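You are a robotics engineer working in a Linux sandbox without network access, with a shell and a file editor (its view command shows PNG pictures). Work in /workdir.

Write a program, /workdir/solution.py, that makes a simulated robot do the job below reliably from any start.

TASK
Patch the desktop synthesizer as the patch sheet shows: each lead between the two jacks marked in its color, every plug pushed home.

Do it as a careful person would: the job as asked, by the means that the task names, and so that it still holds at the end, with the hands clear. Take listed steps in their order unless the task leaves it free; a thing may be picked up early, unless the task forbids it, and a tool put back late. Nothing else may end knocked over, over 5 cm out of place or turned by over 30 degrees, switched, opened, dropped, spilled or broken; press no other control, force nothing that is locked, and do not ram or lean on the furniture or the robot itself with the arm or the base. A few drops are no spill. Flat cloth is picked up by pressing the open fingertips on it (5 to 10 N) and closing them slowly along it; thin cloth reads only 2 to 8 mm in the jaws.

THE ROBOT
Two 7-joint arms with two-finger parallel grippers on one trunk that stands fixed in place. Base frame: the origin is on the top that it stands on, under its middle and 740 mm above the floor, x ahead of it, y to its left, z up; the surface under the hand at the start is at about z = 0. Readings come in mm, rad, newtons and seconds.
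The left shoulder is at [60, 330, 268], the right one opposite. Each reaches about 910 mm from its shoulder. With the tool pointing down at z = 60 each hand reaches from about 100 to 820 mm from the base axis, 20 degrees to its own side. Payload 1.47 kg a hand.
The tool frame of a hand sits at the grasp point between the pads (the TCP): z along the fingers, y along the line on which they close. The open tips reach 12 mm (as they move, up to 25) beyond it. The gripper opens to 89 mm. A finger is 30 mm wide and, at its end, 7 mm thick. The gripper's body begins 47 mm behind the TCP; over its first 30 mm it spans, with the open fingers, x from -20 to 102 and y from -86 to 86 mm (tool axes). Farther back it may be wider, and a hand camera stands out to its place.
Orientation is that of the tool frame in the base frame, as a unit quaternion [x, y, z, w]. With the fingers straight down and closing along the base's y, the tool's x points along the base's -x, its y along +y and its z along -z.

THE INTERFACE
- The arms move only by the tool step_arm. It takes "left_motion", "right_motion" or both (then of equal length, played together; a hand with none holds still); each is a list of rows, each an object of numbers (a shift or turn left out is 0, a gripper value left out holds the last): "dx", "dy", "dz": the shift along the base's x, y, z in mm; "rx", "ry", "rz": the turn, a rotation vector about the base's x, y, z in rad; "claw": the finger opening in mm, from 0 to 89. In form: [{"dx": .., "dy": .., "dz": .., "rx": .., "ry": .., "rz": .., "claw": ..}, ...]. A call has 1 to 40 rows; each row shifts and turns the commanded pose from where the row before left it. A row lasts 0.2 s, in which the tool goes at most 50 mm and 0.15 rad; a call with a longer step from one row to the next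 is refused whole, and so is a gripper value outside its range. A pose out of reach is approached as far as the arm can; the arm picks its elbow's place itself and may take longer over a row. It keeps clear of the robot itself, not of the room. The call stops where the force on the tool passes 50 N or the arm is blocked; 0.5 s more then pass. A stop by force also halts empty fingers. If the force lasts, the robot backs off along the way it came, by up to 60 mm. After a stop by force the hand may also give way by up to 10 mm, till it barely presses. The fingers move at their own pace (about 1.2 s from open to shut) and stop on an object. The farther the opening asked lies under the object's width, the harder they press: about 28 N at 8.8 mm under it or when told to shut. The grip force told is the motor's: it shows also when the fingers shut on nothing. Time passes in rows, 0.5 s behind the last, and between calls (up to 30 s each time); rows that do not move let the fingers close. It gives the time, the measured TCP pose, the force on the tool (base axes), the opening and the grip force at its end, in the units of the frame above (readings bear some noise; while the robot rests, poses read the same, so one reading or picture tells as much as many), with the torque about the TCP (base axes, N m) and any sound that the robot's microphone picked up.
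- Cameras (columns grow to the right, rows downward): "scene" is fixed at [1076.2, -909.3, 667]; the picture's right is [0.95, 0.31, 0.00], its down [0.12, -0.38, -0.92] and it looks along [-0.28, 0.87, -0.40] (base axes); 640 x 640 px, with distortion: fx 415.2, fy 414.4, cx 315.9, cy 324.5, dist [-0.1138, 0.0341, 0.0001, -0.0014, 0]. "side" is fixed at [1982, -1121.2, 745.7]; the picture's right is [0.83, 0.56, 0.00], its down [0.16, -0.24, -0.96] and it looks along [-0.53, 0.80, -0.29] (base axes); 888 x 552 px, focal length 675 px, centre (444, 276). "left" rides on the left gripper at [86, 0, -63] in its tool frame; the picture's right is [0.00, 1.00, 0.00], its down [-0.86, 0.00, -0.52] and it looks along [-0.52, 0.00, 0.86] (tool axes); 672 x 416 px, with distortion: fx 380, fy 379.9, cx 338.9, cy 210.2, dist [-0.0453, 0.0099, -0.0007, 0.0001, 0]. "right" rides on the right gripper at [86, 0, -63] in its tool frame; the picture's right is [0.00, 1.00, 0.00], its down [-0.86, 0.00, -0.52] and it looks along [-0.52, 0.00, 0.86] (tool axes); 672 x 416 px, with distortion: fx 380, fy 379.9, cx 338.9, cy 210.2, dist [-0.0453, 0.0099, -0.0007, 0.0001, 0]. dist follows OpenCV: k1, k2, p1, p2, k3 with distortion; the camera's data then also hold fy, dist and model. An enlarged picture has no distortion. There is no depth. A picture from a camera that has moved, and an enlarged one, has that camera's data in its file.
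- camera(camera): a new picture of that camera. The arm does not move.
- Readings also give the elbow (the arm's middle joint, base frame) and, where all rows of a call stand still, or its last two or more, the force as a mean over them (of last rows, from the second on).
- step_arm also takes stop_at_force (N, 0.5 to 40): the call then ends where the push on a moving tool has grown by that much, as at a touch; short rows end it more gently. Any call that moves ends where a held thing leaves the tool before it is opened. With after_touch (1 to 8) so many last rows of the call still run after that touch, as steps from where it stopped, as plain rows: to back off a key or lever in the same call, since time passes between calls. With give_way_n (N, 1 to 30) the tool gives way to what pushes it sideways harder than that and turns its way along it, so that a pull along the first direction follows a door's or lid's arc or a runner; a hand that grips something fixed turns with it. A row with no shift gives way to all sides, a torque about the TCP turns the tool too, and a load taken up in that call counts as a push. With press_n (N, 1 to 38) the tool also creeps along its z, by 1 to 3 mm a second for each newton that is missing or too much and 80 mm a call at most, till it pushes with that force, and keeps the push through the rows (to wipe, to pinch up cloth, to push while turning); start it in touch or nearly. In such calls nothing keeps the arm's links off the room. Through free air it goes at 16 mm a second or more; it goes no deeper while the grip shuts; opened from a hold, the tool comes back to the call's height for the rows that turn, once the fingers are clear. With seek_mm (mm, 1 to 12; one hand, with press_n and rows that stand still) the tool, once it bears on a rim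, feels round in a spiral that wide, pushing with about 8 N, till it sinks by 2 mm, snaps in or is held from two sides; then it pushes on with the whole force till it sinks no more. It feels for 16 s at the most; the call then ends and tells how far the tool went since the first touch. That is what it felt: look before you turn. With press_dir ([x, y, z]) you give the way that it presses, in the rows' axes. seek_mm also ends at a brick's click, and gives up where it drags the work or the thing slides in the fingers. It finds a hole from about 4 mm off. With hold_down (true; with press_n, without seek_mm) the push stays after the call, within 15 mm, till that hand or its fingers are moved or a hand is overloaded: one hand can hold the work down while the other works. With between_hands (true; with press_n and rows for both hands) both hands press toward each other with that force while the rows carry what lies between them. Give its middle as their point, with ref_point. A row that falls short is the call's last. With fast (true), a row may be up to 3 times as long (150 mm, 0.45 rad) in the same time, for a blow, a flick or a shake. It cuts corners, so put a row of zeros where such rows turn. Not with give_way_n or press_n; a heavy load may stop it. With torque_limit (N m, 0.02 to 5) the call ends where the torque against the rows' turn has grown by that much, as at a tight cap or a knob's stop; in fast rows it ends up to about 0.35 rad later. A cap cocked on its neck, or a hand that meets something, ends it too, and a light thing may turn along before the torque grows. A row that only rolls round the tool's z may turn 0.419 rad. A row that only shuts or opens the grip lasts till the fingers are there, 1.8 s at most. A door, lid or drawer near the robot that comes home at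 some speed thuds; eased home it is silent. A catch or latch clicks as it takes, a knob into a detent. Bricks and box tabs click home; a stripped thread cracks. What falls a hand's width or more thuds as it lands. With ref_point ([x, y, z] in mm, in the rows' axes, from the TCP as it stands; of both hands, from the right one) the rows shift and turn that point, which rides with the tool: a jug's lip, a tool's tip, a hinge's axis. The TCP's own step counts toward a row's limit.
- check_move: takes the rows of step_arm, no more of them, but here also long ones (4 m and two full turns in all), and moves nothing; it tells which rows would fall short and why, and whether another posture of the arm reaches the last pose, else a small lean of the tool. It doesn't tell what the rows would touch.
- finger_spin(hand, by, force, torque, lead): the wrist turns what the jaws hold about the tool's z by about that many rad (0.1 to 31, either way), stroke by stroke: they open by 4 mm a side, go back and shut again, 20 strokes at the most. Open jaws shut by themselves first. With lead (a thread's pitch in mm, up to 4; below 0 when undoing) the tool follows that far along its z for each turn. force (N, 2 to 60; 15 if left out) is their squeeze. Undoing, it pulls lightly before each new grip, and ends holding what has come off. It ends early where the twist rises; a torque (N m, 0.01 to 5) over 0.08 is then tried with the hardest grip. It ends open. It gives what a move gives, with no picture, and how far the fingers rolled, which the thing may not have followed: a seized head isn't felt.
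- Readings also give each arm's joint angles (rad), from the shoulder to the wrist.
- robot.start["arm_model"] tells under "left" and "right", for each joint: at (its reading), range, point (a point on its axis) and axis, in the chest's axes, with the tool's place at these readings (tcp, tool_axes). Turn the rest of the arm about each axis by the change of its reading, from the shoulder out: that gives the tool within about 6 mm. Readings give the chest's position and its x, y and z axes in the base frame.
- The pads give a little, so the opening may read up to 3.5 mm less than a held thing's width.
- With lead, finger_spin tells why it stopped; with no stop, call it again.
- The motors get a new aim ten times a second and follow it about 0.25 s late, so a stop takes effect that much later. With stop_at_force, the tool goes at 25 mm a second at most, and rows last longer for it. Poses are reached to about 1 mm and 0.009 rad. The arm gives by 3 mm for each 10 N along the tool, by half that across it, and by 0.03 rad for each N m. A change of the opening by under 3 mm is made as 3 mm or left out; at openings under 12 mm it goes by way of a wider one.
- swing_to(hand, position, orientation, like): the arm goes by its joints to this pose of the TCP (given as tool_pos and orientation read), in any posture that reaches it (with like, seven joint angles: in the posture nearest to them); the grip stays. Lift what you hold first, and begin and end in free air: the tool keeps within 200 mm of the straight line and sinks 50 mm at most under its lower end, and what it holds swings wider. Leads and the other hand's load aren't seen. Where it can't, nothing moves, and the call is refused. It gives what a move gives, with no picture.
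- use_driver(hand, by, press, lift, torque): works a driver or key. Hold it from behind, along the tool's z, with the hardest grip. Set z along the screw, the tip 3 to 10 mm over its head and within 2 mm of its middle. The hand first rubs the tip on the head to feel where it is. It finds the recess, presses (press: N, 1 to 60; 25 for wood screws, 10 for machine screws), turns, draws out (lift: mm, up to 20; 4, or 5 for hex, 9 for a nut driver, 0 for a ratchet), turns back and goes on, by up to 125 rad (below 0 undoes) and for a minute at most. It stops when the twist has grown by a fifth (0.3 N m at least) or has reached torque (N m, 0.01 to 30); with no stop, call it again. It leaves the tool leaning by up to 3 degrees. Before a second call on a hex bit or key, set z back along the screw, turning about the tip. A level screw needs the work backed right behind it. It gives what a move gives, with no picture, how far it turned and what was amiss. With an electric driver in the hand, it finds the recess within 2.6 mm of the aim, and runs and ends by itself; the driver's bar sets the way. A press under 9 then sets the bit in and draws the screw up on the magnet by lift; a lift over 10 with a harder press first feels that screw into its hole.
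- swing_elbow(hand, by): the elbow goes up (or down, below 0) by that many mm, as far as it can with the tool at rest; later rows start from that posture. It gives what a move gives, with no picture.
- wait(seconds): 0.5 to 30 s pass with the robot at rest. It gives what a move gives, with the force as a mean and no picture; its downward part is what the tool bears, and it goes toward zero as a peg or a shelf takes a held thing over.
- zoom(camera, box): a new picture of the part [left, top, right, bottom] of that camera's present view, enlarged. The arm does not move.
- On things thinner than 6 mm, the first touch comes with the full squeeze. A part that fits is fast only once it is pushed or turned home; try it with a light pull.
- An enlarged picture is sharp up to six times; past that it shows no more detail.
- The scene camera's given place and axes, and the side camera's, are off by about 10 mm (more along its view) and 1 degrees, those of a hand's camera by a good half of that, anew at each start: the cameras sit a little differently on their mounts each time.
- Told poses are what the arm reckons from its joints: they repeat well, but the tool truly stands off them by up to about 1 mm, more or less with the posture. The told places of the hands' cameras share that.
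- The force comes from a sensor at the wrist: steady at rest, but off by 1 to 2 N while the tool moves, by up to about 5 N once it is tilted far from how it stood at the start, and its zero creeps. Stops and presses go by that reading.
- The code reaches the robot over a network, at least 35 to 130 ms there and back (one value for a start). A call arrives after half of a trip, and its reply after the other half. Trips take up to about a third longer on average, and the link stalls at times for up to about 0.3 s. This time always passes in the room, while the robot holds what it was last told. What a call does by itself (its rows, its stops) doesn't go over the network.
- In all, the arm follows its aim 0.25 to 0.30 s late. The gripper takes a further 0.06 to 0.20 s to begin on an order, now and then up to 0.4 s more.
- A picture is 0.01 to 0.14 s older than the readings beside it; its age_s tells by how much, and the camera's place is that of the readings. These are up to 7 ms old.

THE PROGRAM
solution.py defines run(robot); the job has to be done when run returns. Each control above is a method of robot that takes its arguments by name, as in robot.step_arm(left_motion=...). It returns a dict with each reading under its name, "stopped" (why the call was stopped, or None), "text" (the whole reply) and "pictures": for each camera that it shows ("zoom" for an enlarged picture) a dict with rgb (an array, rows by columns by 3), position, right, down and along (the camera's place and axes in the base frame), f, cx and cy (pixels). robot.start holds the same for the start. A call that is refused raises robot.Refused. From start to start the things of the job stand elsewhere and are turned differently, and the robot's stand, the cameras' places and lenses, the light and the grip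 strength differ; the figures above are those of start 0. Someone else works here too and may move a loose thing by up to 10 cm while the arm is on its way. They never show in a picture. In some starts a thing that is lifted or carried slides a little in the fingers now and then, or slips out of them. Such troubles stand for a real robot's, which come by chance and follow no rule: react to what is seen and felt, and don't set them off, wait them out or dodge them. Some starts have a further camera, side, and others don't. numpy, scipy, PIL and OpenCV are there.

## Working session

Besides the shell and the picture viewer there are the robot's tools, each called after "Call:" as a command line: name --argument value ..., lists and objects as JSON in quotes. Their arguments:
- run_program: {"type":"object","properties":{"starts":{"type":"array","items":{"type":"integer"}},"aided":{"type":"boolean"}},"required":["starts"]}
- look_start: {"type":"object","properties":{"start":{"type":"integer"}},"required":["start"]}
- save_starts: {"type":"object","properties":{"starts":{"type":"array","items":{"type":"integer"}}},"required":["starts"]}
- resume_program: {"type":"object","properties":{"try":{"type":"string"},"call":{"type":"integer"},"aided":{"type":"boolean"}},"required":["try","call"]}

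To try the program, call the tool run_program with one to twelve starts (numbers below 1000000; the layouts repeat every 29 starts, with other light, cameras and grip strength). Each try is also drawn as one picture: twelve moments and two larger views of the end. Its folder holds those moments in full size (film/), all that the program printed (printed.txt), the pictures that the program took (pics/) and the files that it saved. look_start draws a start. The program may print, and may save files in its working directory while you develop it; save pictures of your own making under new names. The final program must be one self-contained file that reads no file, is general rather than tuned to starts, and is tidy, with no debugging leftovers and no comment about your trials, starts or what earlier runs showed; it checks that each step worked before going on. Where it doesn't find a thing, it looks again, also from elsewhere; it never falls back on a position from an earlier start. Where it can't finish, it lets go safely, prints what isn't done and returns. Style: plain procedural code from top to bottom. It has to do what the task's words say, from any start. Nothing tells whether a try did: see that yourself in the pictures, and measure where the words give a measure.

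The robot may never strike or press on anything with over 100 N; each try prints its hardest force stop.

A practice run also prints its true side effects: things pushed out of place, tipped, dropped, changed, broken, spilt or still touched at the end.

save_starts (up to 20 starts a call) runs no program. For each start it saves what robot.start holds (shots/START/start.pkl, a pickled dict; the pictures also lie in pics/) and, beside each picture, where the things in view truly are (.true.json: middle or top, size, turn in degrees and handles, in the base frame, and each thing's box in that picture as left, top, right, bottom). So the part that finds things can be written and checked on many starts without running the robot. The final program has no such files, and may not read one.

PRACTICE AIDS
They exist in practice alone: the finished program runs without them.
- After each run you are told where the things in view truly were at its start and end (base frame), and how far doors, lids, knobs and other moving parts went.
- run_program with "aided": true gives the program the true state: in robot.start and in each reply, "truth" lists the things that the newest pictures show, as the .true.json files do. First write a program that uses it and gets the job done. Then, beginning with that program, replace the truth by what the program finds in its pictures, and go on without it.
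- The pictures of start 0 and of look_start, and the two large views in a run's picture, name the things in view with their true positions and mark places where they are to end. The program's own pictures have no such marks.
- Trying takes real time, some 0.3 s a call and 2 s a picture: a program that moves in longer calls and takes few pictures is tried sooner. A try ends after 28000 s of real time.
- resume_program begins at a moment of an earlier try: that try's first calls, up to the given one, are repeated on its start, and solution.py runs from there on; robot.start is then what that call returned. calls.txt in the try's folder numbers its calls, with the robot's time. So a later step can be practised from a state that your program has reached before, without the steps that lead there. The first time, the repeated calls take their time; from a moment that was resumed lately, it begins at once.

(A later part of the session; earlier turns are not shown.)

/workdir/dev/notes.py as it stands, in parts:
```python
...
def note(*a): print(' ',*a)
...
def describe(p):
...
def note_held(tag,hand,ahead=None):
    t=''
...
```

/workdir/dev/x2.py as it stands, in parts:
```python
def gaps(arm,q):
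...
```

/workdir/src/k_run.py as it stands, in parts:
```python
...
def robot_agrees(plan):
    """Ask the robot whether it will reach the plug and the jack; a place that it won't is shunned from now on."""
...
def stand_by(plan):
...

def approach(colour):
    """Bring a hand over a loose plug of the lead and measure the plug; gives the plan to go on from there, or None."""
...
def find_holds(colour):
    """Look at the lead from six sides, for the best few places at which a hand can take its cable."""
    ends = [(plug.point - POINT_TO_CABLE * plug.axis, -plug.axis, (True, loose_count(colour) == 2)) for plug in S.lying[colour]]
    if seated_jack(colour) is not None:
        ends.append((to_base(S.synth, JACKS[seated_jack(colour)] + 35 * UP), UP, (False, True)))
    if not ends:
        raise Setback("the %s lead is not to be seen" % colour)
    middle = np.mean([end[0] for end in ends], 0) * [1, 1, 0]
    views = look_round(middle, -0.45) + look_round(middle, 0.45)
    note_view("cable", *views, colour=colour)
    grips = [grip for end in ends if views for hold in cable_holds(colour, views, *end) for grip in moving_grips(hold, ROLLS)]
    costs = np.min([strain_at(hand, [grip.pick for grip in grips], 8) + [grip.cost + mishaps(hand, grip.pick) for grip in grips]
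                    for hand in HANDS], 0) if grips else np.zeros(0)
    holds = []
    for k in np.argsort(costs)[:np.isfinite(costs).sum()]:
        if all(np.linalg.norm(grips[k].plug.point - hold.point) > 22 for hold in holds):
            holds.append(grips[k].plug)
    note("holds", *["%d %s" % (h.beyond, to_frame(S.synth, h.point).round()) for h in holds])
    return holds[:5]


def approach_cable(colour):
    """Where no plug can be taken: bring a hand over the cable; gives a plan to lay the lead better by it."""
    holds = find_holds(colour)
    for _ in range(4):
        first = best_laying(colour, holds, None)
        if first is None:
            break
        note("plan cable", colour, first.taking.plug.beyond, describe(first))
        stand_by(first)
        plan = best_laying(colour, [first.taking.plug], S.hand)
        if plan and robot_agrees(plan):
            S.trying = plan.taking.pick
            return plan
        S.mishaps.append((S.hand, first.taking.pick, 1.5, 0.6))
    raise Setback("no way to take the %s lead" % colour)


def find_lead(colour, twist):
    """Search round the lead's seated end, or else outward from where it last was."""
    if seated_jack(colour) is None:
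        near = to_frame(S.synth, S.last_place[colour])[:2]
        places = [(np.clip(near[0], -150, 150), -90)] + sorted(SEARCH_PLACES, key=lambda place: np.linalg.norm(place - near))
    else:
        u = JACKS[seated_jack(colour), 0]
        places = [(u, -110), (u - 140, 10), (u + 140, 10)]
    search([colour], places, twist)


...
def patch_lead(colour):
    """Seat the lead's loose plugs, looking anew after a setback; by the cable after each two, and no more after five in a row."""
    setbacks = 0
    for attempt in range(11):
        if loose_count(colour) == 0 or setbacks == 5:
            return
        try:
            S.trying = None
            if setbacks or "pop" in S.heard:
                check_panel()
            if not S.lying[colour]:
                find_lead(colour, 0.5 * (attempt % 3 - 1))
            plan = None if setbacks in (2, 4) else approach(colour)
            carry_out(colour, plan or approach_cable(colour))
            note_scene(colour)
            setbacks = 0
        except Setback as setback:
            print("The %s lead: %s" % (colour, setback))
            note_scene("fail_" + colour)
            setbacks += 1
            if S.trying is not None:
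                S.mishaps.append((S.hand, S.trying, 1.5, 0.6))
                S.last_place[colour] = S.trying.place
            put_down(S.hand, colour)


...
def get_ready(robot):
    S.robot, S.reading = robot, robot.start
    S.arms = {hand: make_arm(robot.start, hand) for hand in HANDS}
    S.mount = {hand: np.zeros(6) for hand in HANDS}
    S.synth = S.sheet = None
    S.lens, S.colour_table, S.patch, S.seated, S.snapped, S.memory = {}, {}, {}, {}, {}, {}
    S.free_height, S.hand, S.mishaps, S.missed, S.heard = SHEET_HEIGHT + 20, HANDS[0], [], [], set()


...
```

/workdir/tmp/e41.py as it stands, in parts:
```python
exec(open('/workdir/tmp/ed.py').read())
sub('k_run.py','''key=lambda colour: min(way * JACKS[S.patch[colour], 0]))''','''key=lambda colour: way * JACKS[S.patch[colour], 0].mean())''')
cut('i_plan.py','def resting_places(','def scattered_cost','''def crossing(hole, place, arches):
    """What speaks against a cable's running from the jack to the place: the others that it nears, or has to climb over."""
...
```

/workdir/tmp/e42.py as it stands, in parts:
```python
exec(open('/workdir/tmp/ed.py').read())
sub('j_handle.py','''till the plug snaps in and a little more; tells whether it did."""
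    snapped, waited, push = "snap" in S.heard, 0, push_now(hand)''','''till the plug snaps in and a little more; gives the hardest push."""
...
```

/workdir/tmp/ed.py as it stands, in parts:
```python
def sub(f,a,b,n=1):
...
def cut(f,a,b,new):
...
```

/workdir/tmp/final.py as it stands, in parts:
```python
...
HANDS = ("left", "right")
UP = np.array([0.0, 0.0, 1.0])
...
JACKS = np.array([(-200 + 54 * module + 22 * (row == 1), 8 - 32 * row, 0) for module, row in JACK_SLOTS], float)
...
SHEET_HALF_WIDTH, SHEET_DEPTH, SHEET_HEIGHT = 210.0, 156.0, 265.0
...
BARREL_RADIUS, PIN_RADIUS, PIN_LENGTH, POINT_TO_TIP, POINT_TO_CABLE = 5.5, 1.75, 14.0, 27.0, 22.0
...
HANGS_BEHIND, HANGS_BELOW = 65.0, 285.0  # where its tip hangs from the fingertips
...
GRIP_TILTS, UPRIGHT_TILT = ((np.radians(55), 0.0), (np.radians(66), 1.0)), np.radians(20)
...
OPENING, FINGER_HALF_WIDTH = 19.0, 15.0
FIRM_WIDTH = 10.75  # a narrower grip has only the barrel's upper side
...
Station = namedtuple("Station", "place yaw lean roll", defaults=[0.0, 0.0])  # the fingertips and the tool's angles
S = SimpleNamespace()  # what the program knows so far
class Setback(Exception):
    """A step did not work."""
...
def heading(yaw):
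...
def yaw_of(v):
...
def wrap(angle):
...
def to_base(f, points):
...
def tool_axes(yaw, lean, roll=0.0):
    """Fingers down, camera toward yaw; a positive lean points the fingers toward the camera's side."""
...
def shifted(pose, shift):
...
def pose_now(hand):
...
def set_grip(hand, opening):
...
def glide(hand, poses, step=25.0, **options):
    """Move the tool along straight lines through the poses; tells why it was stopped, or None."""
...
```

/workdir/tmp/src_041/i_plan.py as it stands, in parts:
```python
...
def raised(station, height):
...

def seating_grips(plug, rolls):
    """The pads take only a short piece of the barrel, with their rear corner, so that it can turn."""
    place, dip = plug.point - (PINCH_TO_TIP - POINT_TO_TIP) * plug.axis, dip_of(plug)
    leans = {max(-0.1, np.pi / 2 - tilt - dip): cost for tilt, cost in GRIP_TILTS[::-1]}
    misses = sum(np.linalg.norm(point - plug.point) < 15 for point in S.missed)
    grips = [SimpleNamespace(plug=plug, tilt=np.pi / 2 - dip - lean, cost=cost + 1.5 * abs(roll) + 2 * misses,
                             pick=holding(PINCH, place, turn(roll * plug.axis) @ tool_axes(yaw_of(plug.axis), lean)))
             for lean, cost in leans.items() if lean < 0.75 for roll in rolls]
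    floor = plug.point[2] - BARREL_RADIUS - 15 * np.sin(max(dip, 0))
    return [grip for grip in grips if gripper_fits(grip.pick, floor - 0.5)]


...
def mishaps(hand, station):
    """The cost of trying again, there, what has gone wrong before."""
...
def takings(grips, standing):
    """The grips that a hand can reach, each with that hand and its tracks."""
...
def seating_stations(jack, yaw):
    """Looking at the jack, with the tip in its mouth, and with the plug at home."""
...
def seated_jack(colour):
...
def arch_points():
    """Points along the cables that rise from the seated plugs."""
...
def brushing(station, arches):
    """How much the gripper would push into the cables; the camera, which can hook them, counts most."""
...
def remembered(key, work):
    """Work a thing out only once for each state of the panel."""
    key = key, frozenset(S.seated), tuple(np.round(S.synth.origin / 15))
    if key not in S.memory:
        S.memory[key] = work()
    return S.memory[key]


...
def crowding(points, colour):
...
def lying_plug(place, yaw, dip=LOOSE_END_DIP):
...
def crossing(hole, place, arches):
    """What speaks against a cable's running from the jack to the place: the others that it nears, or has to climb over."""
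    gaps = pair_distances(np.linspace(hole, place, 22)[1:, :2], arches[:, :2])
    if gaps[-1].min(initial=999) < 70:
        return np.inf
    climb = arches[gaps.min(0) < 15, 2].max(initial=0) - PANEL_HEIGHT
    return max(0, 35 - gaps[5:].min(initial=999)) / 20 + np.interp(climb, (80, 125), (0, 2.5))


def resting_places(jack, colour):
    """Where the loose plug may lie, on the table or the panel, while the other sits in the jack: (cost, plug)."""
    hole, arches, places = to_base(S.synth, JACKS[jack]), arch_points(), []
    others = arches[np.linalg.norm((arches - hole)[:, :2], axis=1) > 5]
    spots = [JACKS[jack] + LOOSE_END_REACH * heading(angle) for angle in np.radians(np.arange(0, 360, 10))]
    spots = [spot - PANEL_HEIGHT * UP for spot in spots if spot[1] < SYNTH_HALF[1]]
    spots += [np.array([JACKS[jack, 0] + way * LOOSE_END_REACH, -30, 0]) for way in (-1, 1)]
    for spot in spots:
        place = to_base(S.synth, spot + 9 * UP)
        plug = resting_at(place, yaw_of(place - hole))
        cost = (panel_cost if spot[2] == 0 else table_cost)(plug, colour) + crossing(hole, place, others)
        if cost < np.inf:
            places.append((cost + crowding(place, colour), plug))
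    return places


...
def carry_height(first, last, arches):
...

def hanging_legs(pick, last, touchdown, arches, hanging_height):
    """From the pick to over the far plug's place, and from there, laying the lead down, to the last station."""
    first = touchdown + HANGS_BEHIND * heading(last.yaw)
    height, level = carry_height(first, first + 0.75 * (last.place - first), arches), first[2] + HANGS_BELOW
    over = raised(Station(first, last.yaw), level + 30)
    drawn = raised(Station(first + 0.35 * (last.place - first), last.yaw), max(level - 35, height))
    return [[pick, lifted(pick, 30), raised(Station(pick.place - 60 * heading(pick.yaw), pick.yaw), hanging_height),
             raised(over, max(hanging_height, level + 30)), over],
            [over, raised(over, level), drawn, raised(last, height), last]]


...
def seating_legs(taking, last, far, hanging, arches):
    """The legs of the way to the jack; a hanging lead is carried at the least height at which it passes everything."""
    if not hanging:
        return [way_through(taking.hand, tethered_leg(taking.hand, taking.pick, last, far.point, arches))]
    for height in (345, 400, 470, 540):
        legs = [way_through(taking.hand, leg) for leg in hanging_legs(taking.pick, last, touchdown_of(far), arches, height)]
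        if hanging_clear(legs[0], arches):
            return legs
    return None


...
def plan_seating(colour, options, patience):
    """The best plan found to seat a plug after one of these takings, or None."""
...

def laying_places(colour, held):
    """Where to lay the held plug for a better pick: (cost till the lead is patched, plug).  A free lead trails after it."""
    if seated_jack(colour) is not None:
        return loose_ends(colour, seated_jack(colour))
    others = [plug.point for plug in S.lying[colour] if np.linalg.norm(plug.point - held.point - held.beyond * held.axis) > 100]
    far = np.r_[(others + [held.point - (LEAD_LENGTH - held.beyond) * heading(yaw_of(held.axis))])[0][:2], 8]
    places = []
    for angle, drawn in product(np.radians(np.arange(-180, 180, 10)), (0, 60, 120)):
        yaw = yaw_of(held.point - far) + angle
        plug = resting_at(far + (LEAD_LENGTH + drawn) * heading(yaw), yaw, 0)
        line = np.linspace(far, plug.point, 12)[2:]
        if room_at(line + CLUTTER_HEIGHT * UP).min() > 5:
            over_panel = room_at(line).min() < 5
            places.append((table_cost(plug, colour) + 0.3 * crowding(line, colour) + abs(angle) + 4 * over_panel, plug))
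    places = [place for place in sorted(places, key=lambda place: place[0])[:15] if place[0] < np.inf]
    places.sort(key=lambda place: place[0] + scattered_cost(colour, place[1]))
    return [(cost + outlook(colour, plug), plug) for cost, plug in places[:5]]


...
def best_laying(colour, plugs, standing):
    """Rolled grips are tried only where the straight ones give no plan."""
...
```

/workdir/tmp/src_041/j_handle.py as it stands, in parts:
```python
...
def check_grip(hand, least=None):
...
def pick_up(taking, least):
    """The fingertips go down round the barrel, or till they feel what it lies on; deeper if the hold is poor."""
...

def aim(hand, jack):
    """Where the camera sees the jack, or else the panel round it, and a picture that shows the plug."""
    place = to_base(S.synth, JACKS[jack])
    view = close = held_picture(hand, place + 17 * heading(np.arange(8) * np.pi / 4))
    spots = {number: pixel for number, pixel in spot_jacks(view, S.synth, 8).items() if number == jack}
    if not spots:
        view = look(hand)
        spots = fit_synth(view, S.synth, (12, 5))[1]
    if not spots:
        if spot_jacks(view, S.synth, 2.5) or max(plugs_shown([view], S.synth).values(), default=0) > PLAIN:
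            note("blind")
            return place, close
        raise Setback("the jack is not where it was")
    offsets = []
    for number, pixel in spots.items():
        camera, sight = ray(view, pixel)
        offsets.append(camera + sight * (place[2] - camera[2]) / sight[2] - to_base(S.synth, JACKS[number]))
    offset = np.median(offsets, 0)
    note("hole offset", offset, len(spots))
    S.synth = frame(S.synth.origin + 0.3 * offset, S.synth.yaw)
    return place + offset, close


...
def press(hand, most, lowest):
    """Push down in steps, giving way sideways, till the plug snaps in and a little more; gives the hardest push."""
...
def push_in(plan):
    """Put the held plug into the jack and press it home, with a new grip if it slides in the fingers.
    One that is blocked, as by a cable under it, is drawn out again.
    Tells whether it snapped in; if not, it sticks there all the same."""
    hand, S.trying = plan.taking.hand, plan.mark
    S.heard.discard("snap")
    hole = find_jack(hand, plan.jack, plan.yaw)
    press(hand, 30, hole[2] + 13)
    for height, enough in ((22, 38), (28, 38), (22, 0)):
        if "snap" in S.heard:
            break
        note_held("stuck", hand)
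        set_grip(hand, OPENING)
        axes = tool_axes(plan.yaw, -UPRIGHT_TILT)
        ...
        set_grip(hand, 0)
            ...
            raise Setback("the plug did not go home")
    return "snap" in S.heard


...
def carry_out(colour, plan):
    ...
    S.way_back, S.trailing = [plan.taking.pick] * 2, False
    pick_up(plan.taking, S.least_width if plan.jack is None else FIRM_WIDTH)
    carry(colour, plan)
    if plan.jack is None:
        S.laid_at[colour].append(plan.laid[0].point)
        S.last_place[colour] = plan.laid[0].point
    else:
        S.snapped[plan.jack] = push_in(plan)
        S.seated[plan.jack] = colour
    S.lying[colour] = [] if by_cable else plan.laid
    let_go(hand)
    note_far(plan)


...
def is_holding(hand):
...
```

```bash
cd /workdir && python3 - <<'E'
exec(open('/workdir/tmp/ed.py').read())
# wider berth, and places where picks failed
sub('i_plan.py','''    return max(0, 35 - gaps[5:].min(initial=999)) / 20 + np.interp(climb, (80, 125), (0, 2.5))''',
'''    return np.interp(gaps[5:].min(initial=999), (0, 35, 75), (2.4, 0.65, 0)) + np.interp(climb, (80, 125), (0, 2.5))''')
sub('i_plan.py','''            places.append((cost + crowding(place, colour), plug))''',
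'''            places.append((cost + crowding(place, colour) + misses_near(place, 65), plug))''')
sub('i_plan.py','''def seating_grips(plug, rolls):''','''def misses_near(place, reach):
    return sum(np.linalg.norm(point - place) < reach for point in S.missed)


def seating_grips(plug, rolls):''')
sub('i_plan.py','''    misses = sum(np.linalg.norm(point - plug.point) < 15 for point in S.missed)
''','''    misses = misses_near(plug.point, 15)
''')
sub('i_plan.py','''    key = key, frozenset(S.seated), tuple(np.round(S.synth.origin / 15))''','''    key = key, frozenset(S.seated), tuple(np.round(S.synth.origin / 15)), len(S.missed)''')
# hanging from a steep grip
sub('i_plan.py','''def hanging_legs(pick, last, touchdown, arches, hanging_height):
    """From the pick to over the far plug's place, and from there, laying the lead down, to the last station."""
    first = touchdown + HANGS_BEHIND * heading(last.yaw)
    height, level = carry_height(first, first + 0.75 * (last.place - first), arches), first[2] + HANGS_BELOW
    over = raised(Station(first, last.yaw), level + 30)
    drawn = raised(Station(first + 0.35 * (last.place - first), last.yaw), max(level - 35, height))
''','''def hanging_legs(taking, last, touchdown, arches, hanging_height):
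    """From the pick to over the far plug's place, and from there, laying the lead down, to the last station."""
    pick, lean = taking.pick, max(0, GRIP_TILTS[0][0] - taking.tilt)
    first = touchdown + HANGS_BEHIND * heading(last.yaw)
    height, level = carry_height(first, first + 0.75 * (last.place - first), arches), first[2] + HANGS_BELOW
    over = raised(Station(first, last.yaw, lean), level + 30)
    drawn = raised(Station(first + 0.35 * (last.place - first), last.yaw, lean), max(level - 35, height))
''')
sub('i_plan.py','hanging_legs(taking.pick, last,','hanging_legs(taking, last,')
sub('i_plan.py','''def laying_places(colour, held):''','''def best_reseating(colour, standing):
    """The best plan found to draw the lead's one seated plug out, lay the lead anew and seat that plug again; or None."""
    jack, seated, arches = seated_jack(colour), S.seated, arch_points()
    plug = lying_plug(to_base(S.synth, JACKS[jack] + (POINT_TO_TIP - PIN_LENGTH) * UP), 0, np.pi / 2)
    cable_yaw = yaw_of(S.last_place[colour] - plug.point)
    picks = [seating_stations(jack, yaw)[-1] for yaw in cable_yaw + np.pi + np.radians(np.arange(-60, 61, 20))]
    grips = [SimpleNamespace(plug=plug, tilt=UPRIGHT_TILT, pick=pick,
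                             cost=brushing(pick, arches) + abs(wrap(pick.yaw + np.pi - cable_yaw))) for pick in picks]
    S.seated = {other: seated[other] for other in seated if other != jack}
    plan = plan_seating(colour, takings(grips, standing), 250)
    S.seated = seated
    return plan


def laying_places(colour, held):''')
sub('j_handle.py','''def aim(hand, jack):''','''def pull_out(hand, jack):
    """Draw the gripped plug straight out of its jack."""
    stopped = glide(hand, [shifted(pose_now(hand), 22 * UP)], 1.5, stop_at_force=30)
    note_held("pulled %s" % stopped, hand)
    if "pop" in S.heard or is_holding(hand) and not stopped:
        del S.seated[jack]
        S.heard.discard("pop")
    else:
        set_grip(hand, OPENING)
    check_grip(hand)


def aim(hand, jack):''')
sub('j_handle.py','''    pick_up(plan.taking, S.least_width if plan.jack is None else FIRM_WIDTH)
''','''    pick_up(plan.taking, S.least_width if plan.jack is None else FIRM_WIDTH)
    if plan.laid and plan.jack is not None and seated_jack(colour) is not None:
        pull_out(hand, seated_jack(colour))
''')
sub('j_handle.py','''        S.laid_at[colour].append(plan.laid[0].point)
        S.last_place[colour] = plan.laid[0].point
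    else:
        S.snapped[plan.jack] = push_in(plan)
        S.seated[plan.jack] = colour
''','''        S.laid_at[colour].append(plan.laid[0].point)
    else:
        S.snapped[plan.jack] = push_in(plan)
        S.seated[plan.jack] = colour
    if plan.laid:
        S.last_place[colour] = plan.laid[0].point
''')
cut('j_handle.py','    for height, enough in ((22, 38), (28, 38), (22, 0)):','    return "snap" in S.heard\n','''    most = min(42, 30 + 6 * S.blocked.count(plan.jack))
    for height, force, enough in ((22, most, most - 4), (28, most, most - 4), (22, 42, 0)):
        if "snap" in S.heard:
            break
        note_held("stuck", hand)
        set_grip(hand, OPENING)
        axes = tool_axes(plan.yaw, -UPRIGHT_TILT)
        glide(hand, [(hole + height * UP - axes @ [0, 0, 19], axes)], 3, stop_at_force=8)
        set_grip(hand, 0)
        check_grip(hand, 4)
        blocked = press(hand, force, hole[2] + 13) >= enough and "snap" not in S.heard
        if blocked and not glide(hand, [shifted(pose_now(hand), 20 * UP)], 4, stop_at_force=7):
            S.blocked.append(plan.jack)
            raise Setback("the plug did not go home")
''')
sub('k_run.py','''    S.free_height, S.hand, S.mishaps, S.missed, S.heard = SHEET_HEIGHT + 20, HANDS[0], [], [], set()''','''    S.free_height, S.hand, S.heard = SHEET_HEIGHT + 20, HANDS[0], set()
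    S.mishaps, S.missed, S.blocked = [], [], []''')
sub('k_run.py','''    if not ends:
        raise Setback("the %s lead is not to be seen" % colour)
''','''    if not ends:
        return []
''')
cut('k_run.py','def approach_cable(colour):','def find_lead(colour, twist):','''def approach_by(planner):
    """Bring a hand to the start of what the planner proposes; gives the plan to go on from there, or None."""
    for _ in range(4):
        first = planner(None)
        if first is None:
            break
        note("plan rescue", first.taking.plug.beyond, describe(first))
        stand_by(first)
        plan = planner(first.taking)
        if plan and robot_agrees(plan):
            note("then", describe(plan))
            S.trying = plan.taking.pick
            return plan
        S.mishaps.append((S.hand, first.taking.pick, 1.5, 0.6))
    return None


def approach_cable(colour):
    """Where no plug can be taken: a plan to lay the lead better by its cable, or None."""
    holds = find_holds(colour)
    return approach_by(lambda near: best_laying(colour, [near.plug] if near else holds, near and near.hand))


def approach_seated(colour):
    """Where the loose end is caught: a plan to lift the lead out by its seated end and lay it anew, or None."""
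    return None if seated_jack(colour) is None else approach_by(lambda near: best_reseating(colour, near and near.hand))


def next_plan(colour, setbacks):
    """By a loose plug, by the cable or by the seated plug; after each two setbacks the next of these comes first."""
    ways = [approach, approach_cable, approach_seated]
    for way in np.roll(ways, -(setbacks // 2) * (setbacks % 2 == 0)):
        plan = way(colour)
        if plan:
            return plan
    raise Setback("no way to take it")


''')
sub('k_run.py','''    """Seat the lead's loose plugs, looking anew after a setback; by the cable after each two, and no more after five in a row."""''',
'''    """Seat the lead's loose plugs, looking anew after a setback, and no more after five in a row."""''')
sub('k_run.py','''            plan = None if setbacks in (2, 4) else approach(colour)
            carry_out(colour, plan or approach_cable(colour))
''','''            carry_out(colour, next_plan(colour, setbacks))
''')
E
./b.sh dev/truth.py; cat tmp/mkres.py dev/b300.py; awk '$2>=1160 && $2<1200' runs/041_start388/calls.txt | head -30 | tr '\n' ';'
```

```text
"""mkres.py PKL BODY.py : writes dev/res.py, which restores S from the pkl and runs the body"""
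import sys,pickle,zlib,base64,re,os,numpy as np
f,body=sys.argv[1:3]
d=pickle.load(open(f,'rb')); d.pop('views')
lay=int(re.search(r'start(\d+)',f).group(1))%29
st=pickle.load(open(f'/workdir/shots/{lay}/start.pkl','rb'))
for p in st['pictures'].values(): p.pop('rgb')
st.pop('truth',None)
d['start']=st; d['tables']=pickle.load(open(os.path.dirname(f)+'/tables.pkl','rb'))
blob=base64.b64encode(zlib.compress(pickle.dumps(d),9)).decode()
open('/workdir/dev/res.py','w').write('''
import zlib,base64
_D=pickle.loads(zlib.decompress(base64.b64decode(%r)))
def _run(robot):
    now=robot.r.start; robot.start={**_D['start'],**{k:v for k,v in now.items() if k not in('pictures','arm_model')}}
    get_ready(robot)
    S.synth,S.sheet,S.mount,S.seated,S.lens,S.lying,S.patch,S.table,S.boards=[_D[k] for k in('synth','sheet','mount','seated','lens','lying','patch','table','boards')]
    for P in S.lying.values():
        for p in P: p.beyond=0
    S.snapped={j:True for j in S.seated}; S.free_height=ARCH_HEIGHT
    S.laid_at={c:[] for c in S.patch}; S.last_place={c:S.synth.origin for c in S.patch}
    S.colour_table={h:{c:t.astype(np.float32) for c,t in T.items()} for h,T in _D['tables'].items()}
    S.hand=min(HANDS,key=lambda h:pose_now(h)[0][2])
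    body(robot)
'''%blob+open(body).read())
print(len(blob))
TMAX=9999
def one(colour,cable):
    try:
        S.trying=None
        if not S.lying[colour]: find_lead(colour,0)
        carry_out(colour,(None if cable else approach(colour)) or approach_cable(colour)); note_scene(colour+'_cable'*cable)
    except Setback as e:
        print('!',colour,e); note_scene('fail_'+colour); put_down(S.hand,colour)
def body(robot):
    hand=S.hand; S.least_width=9; S.colour='purple'
    sink(hand); note('sunk to',station_now(hand).place); let_go(hand); note_scene('down'); S.last_place['purple']=station_now(hand).place; S.lying['purple']=[]
    for colour in ('purple','white'):
        one(colour,True)
        for k in range(3):
            if loose_count(colour)==2: one(colour,False)
        if loose_count(colour)==1: one(colour,True)
        if colour=='white': one(colour,True)
        patch_lead(colour)
689 1161.8 s step_arm;690 1162.8 s wait;691 1164.9 s step_arm;692 1165.7 s step_arm;693 1166.9 s step_arm;694 1168.1 s step_arm;695 1168.2 s zoom;696 1169.0 s step_arm;697 1177.6 s step_arm;698 1178.4 s step_arm;699 1179.5 s swing_to;700 1180.6 s wait;701 1180.6 s camera;702 1181.9 s swing_to;703 1184.0 s swing_to;704 1185.1 s wait;705 1185.1 s camera;706 1186.5 s swing_to;707 1187.7 s swing_to;708 1189.7 s swing_to;709 1190.8 s wait;710 1191.0 s camera;711 1192.2 s swing_to;712 1194.2 s swing_to;713 1195.2 s wait;714 1195.3 s camera;715 1197.5 s swing_to;716 1199.1 s swing_to;
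```

```bash
cd /workdir && ls && wc -l src/* && diff -r tmp/src_041 src | head -400
```

```text
b.sh
d.sh
dev
hv.py
l.sh
ls.sh
mont.py
p.sh
pics
runs
shots
solution.py
src
start0
sv.py
tmp
v.py
   144 src/a_head.py
   154 src/b_arm.py
   159 src/c_move.py
    86 src/d_cam.py
   114 src/e_synth.py
    74 src/f_sheet.py
    94 src/g_survey.py
   245 src/h_plug.py
   569 src/i_plan.py
   367 src/j_handle.py
   351 src/k_run.py
     9 src/setup_dev.py
  2366 total
diff -r tmp/src_041/i_plan.py src/i_plan.py
110a111,114
> def misses_near(place, reach):
>     return sum(np.linalg.norm(point - place) < reach for point in S.missed)
> 
> 
115c119
<     misses = sum(np.linalg.norm(point - plug.point) < 15 for point in S.missed)
---
>     misses = misses_near(plug.point, 15)
222c226
<     key = key, frozenset(S.seated), tuple(np.round(S.synth.origin / 15))
---
>     key = key, frozenset(S.seated), tuple(np.round(S.synth.origin / 15)), len(S.missed)
321c325
<     return max(0, 35 - gaps[5:].min(initial=999)) / 20 + np.interp(climb, (80, 125), (0, 2.5))
---
>     return np.interp(gaps[5:].min(initial=999), (0, 35, 75), (2.4, 0.65, 0)) + np.interp(climb, (80, 125), (0, 2.5))
336c340
<             places.append((cost + crowding(place, colour), plug))
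---
>             places.append((cost + crowding(place, colour) + misses_near(place, 65), plug))
389c393
< def hanging_legs(pick, last, touchdown, arches, hanging_height):
---
> def hanging_legs(taking, last, touchdown, arches, hanging_height):
390a395
>     pick, lean = taking.pick, max(0, GRIP_TILTS[0][0] - taking.tilt)
393,394c398,399
<     over = raised(Station(first, last.yaw), level + 30)
<     drawn = raised(Station(first + 0.35 * (last.place - first), last.yaw), max(level - 35, height))
---
>     over = raised(Station(first, last.yaw, lean), level + 30)
>     drawn = raised(Station(first + 0.35 * (last.place - first), last.yaw, lean), max(level - 35, height))
413c418
<         legs = [way_through(taking.hand, leg) for leg in hanging_legs(taking.pick, last, touchdown_of(far), arches, height)]
---
>         legs = [way_through(taking.hand, leg) for leg in hanging_legs(taking, last, touchdown_of(far), arches, height)]
476a482,495
> 
> 
> def best_reseating(colour, standing):
>     """The best plan found to draw the lead's one seated plug out, lay the lead anew and seat that plug again; or None."""
>     jack, seated, arches = seated_jack(colour), S.seated, arch_points()
>     plug = lying_plug(to_base(S.synth, JACKS[jack] + (POINT_TO_TIP - PIN_LENGTH) * UP), 0, np.pi / 2)
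>     cable_yaw = yaw_of(S.last_place[colour] - plug.point)
>     picks = [seating_stations(jack, yaw)[-1] for yaw in cable_yaw + np.pi + np.radians(np.arange(-60, 61, 20))]
>     grips = [SimpleNamespace(plug=plug, tilt=UPRIGHT_TILT, pick=pick,
>                              cost=brushing(pick, arches) + abs(wrap(pick.yaw + np.pi - cable_yaw))) for pick in picks]
>     S.seated = {other: seated[other] for other in seated if other != jack}
>     plan = plan_seating(colour, takings(grips, standing), 250)
>     S.seated = seated
>     return plan
diff -r tmp/src_041/j_handle.py src/j_handle.py
90a91,102
> def pull_out(hand, jack):
>     """Draw the gripped plug straight out of its jack."""
>     stopped = glide(hand, [shifted(pose_now(hand), 22 * UP)], 1.5, stop_at_force=30)
>     note_held("pulled %s" % stopped, hand)
>     if "pop" in S.heard or is_holding(hand) and not stopped:
>         del S.seated[jack]
>         S.heard.discard("pop")
>     else:
>         set_grip(hand, OPENING)
>     check_grip(hand)
> 
> 
236c248,249
<     for height, enough in ((22, 38), (28, 38), (22, 0)):
---
>     most = min(42, 30 + 6 * S.blocked.count(plan.jack))
>     for height, force, enough in ((22, most, most - 4), (28, most, most - 4), (22, 42, 0)):
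245c258
<         blocked = press(hand, 42, hole[2] + 13) >= enough and "snap" not in S.heard
---
>         blocked = press(hand, force, hole[2] + 13) >= enough and "snap" not in S.heard
246a260
>             S.blocked.append(plan.jack)
291a306,307
>     if plan.laid and plan.jack is not None and seated_jack(colour) is not None:
>         pull_out(hand, seated_jack(colour))
295d310
<         S.last_place[colour] = plan.laid[0].point
298a314,315
>     if plan.laid:
>         S.last_place[colour] = plan.laid[0].point
diff -r tmp/src_041/k_run.py src/k_run.py
134c134
<         raise Setback("the %s lead is not to be seen" % colour)
---
>         return []
149,151c149,150
< def approach_cable(colour):
<     """Where no plug can be taken: bring a hand over the cable; gives a plan to lay the lead better by it."""
<     holds = find_holds(colour)
---
> def approach_by(planner):
>     """Bring a hand to the start of what the planner proposes; gives the plan to go on from there, or None."""
153c152
<         first = best_laying(colour, holds, None)
---
>         first = planner(None)
156c155
<         note("plan cable", colour, first.taking.plug.beyond, describe(first))
---
>         note("plan rescue", first.taking.plug.beyond, describe(first))
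158c157
<         plan = best_laying(colour, [first.taking.plug], S.hand)
---
>         plan = planner(first.taking)
159a159
>             note("then", describe(plan))
163c163,184
<     raise Setback("no way to take the %s lead" % colour)
---
>     return None
> 
> 
> def approach_cable(colour):
>     """Where no plug can be taken: a plan to lay the lead better by its cable, or None."""
>     holds = find_holds(colour)
>     return approach_by(lambda near: best_laying(colour, [near.plug] if near else holds, near and near.hand))
> 
> 
> def approach_seated(colour):
>     """Where the loose end is caught: a plan to lift the lead out by its seated end and lay it anew, or None."""
>     return None if seated_jack(colour) is None else approach_by(lambda near: best_reseating(colour, near and near.hand))
> 
> 
> def next_plan(colour, setbacks):
>     """By a loose plug, by the cable or by the seated plug; after each two setbacks the next of these comes first."""
>     ways = [approach, approach_cable, approach_seated]
>     for way in np.roll(ways, -(setbacks // 2) * (setbacks % 2 == 0)):
>         plan = way(colour)
>         if plan:
>             return plan
>     raise Setback("no way to take it")
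200c221
<     """Seat the lead's loose plugs, looking anew after a setback; by the cable after each two, and no more after five in a row."""
---
>     """Seat the lead's loose plugs, looking anew after a setback, and no more after five in a row."""
211,212c232
<             plan = None if setbacks in (2, 4) else approach(colour)
<             carry_out(colour, plan or approach_cable(colour))
---
>             carry_out(colour, next_plan(colour, setbacks))
238c258,259
<     S.free_height, S.hand, S.mishaps, S.missed, S.heard = SHEET_HEIGHT + 20, HANDS[0], [], [], set()
---
>     S.free_height, S.hand, S.heard = SHEET_HEIGHT + 20, HANDS[0], set()
>     S.mishaps, S.missed, S.blocked = [], [], []
```

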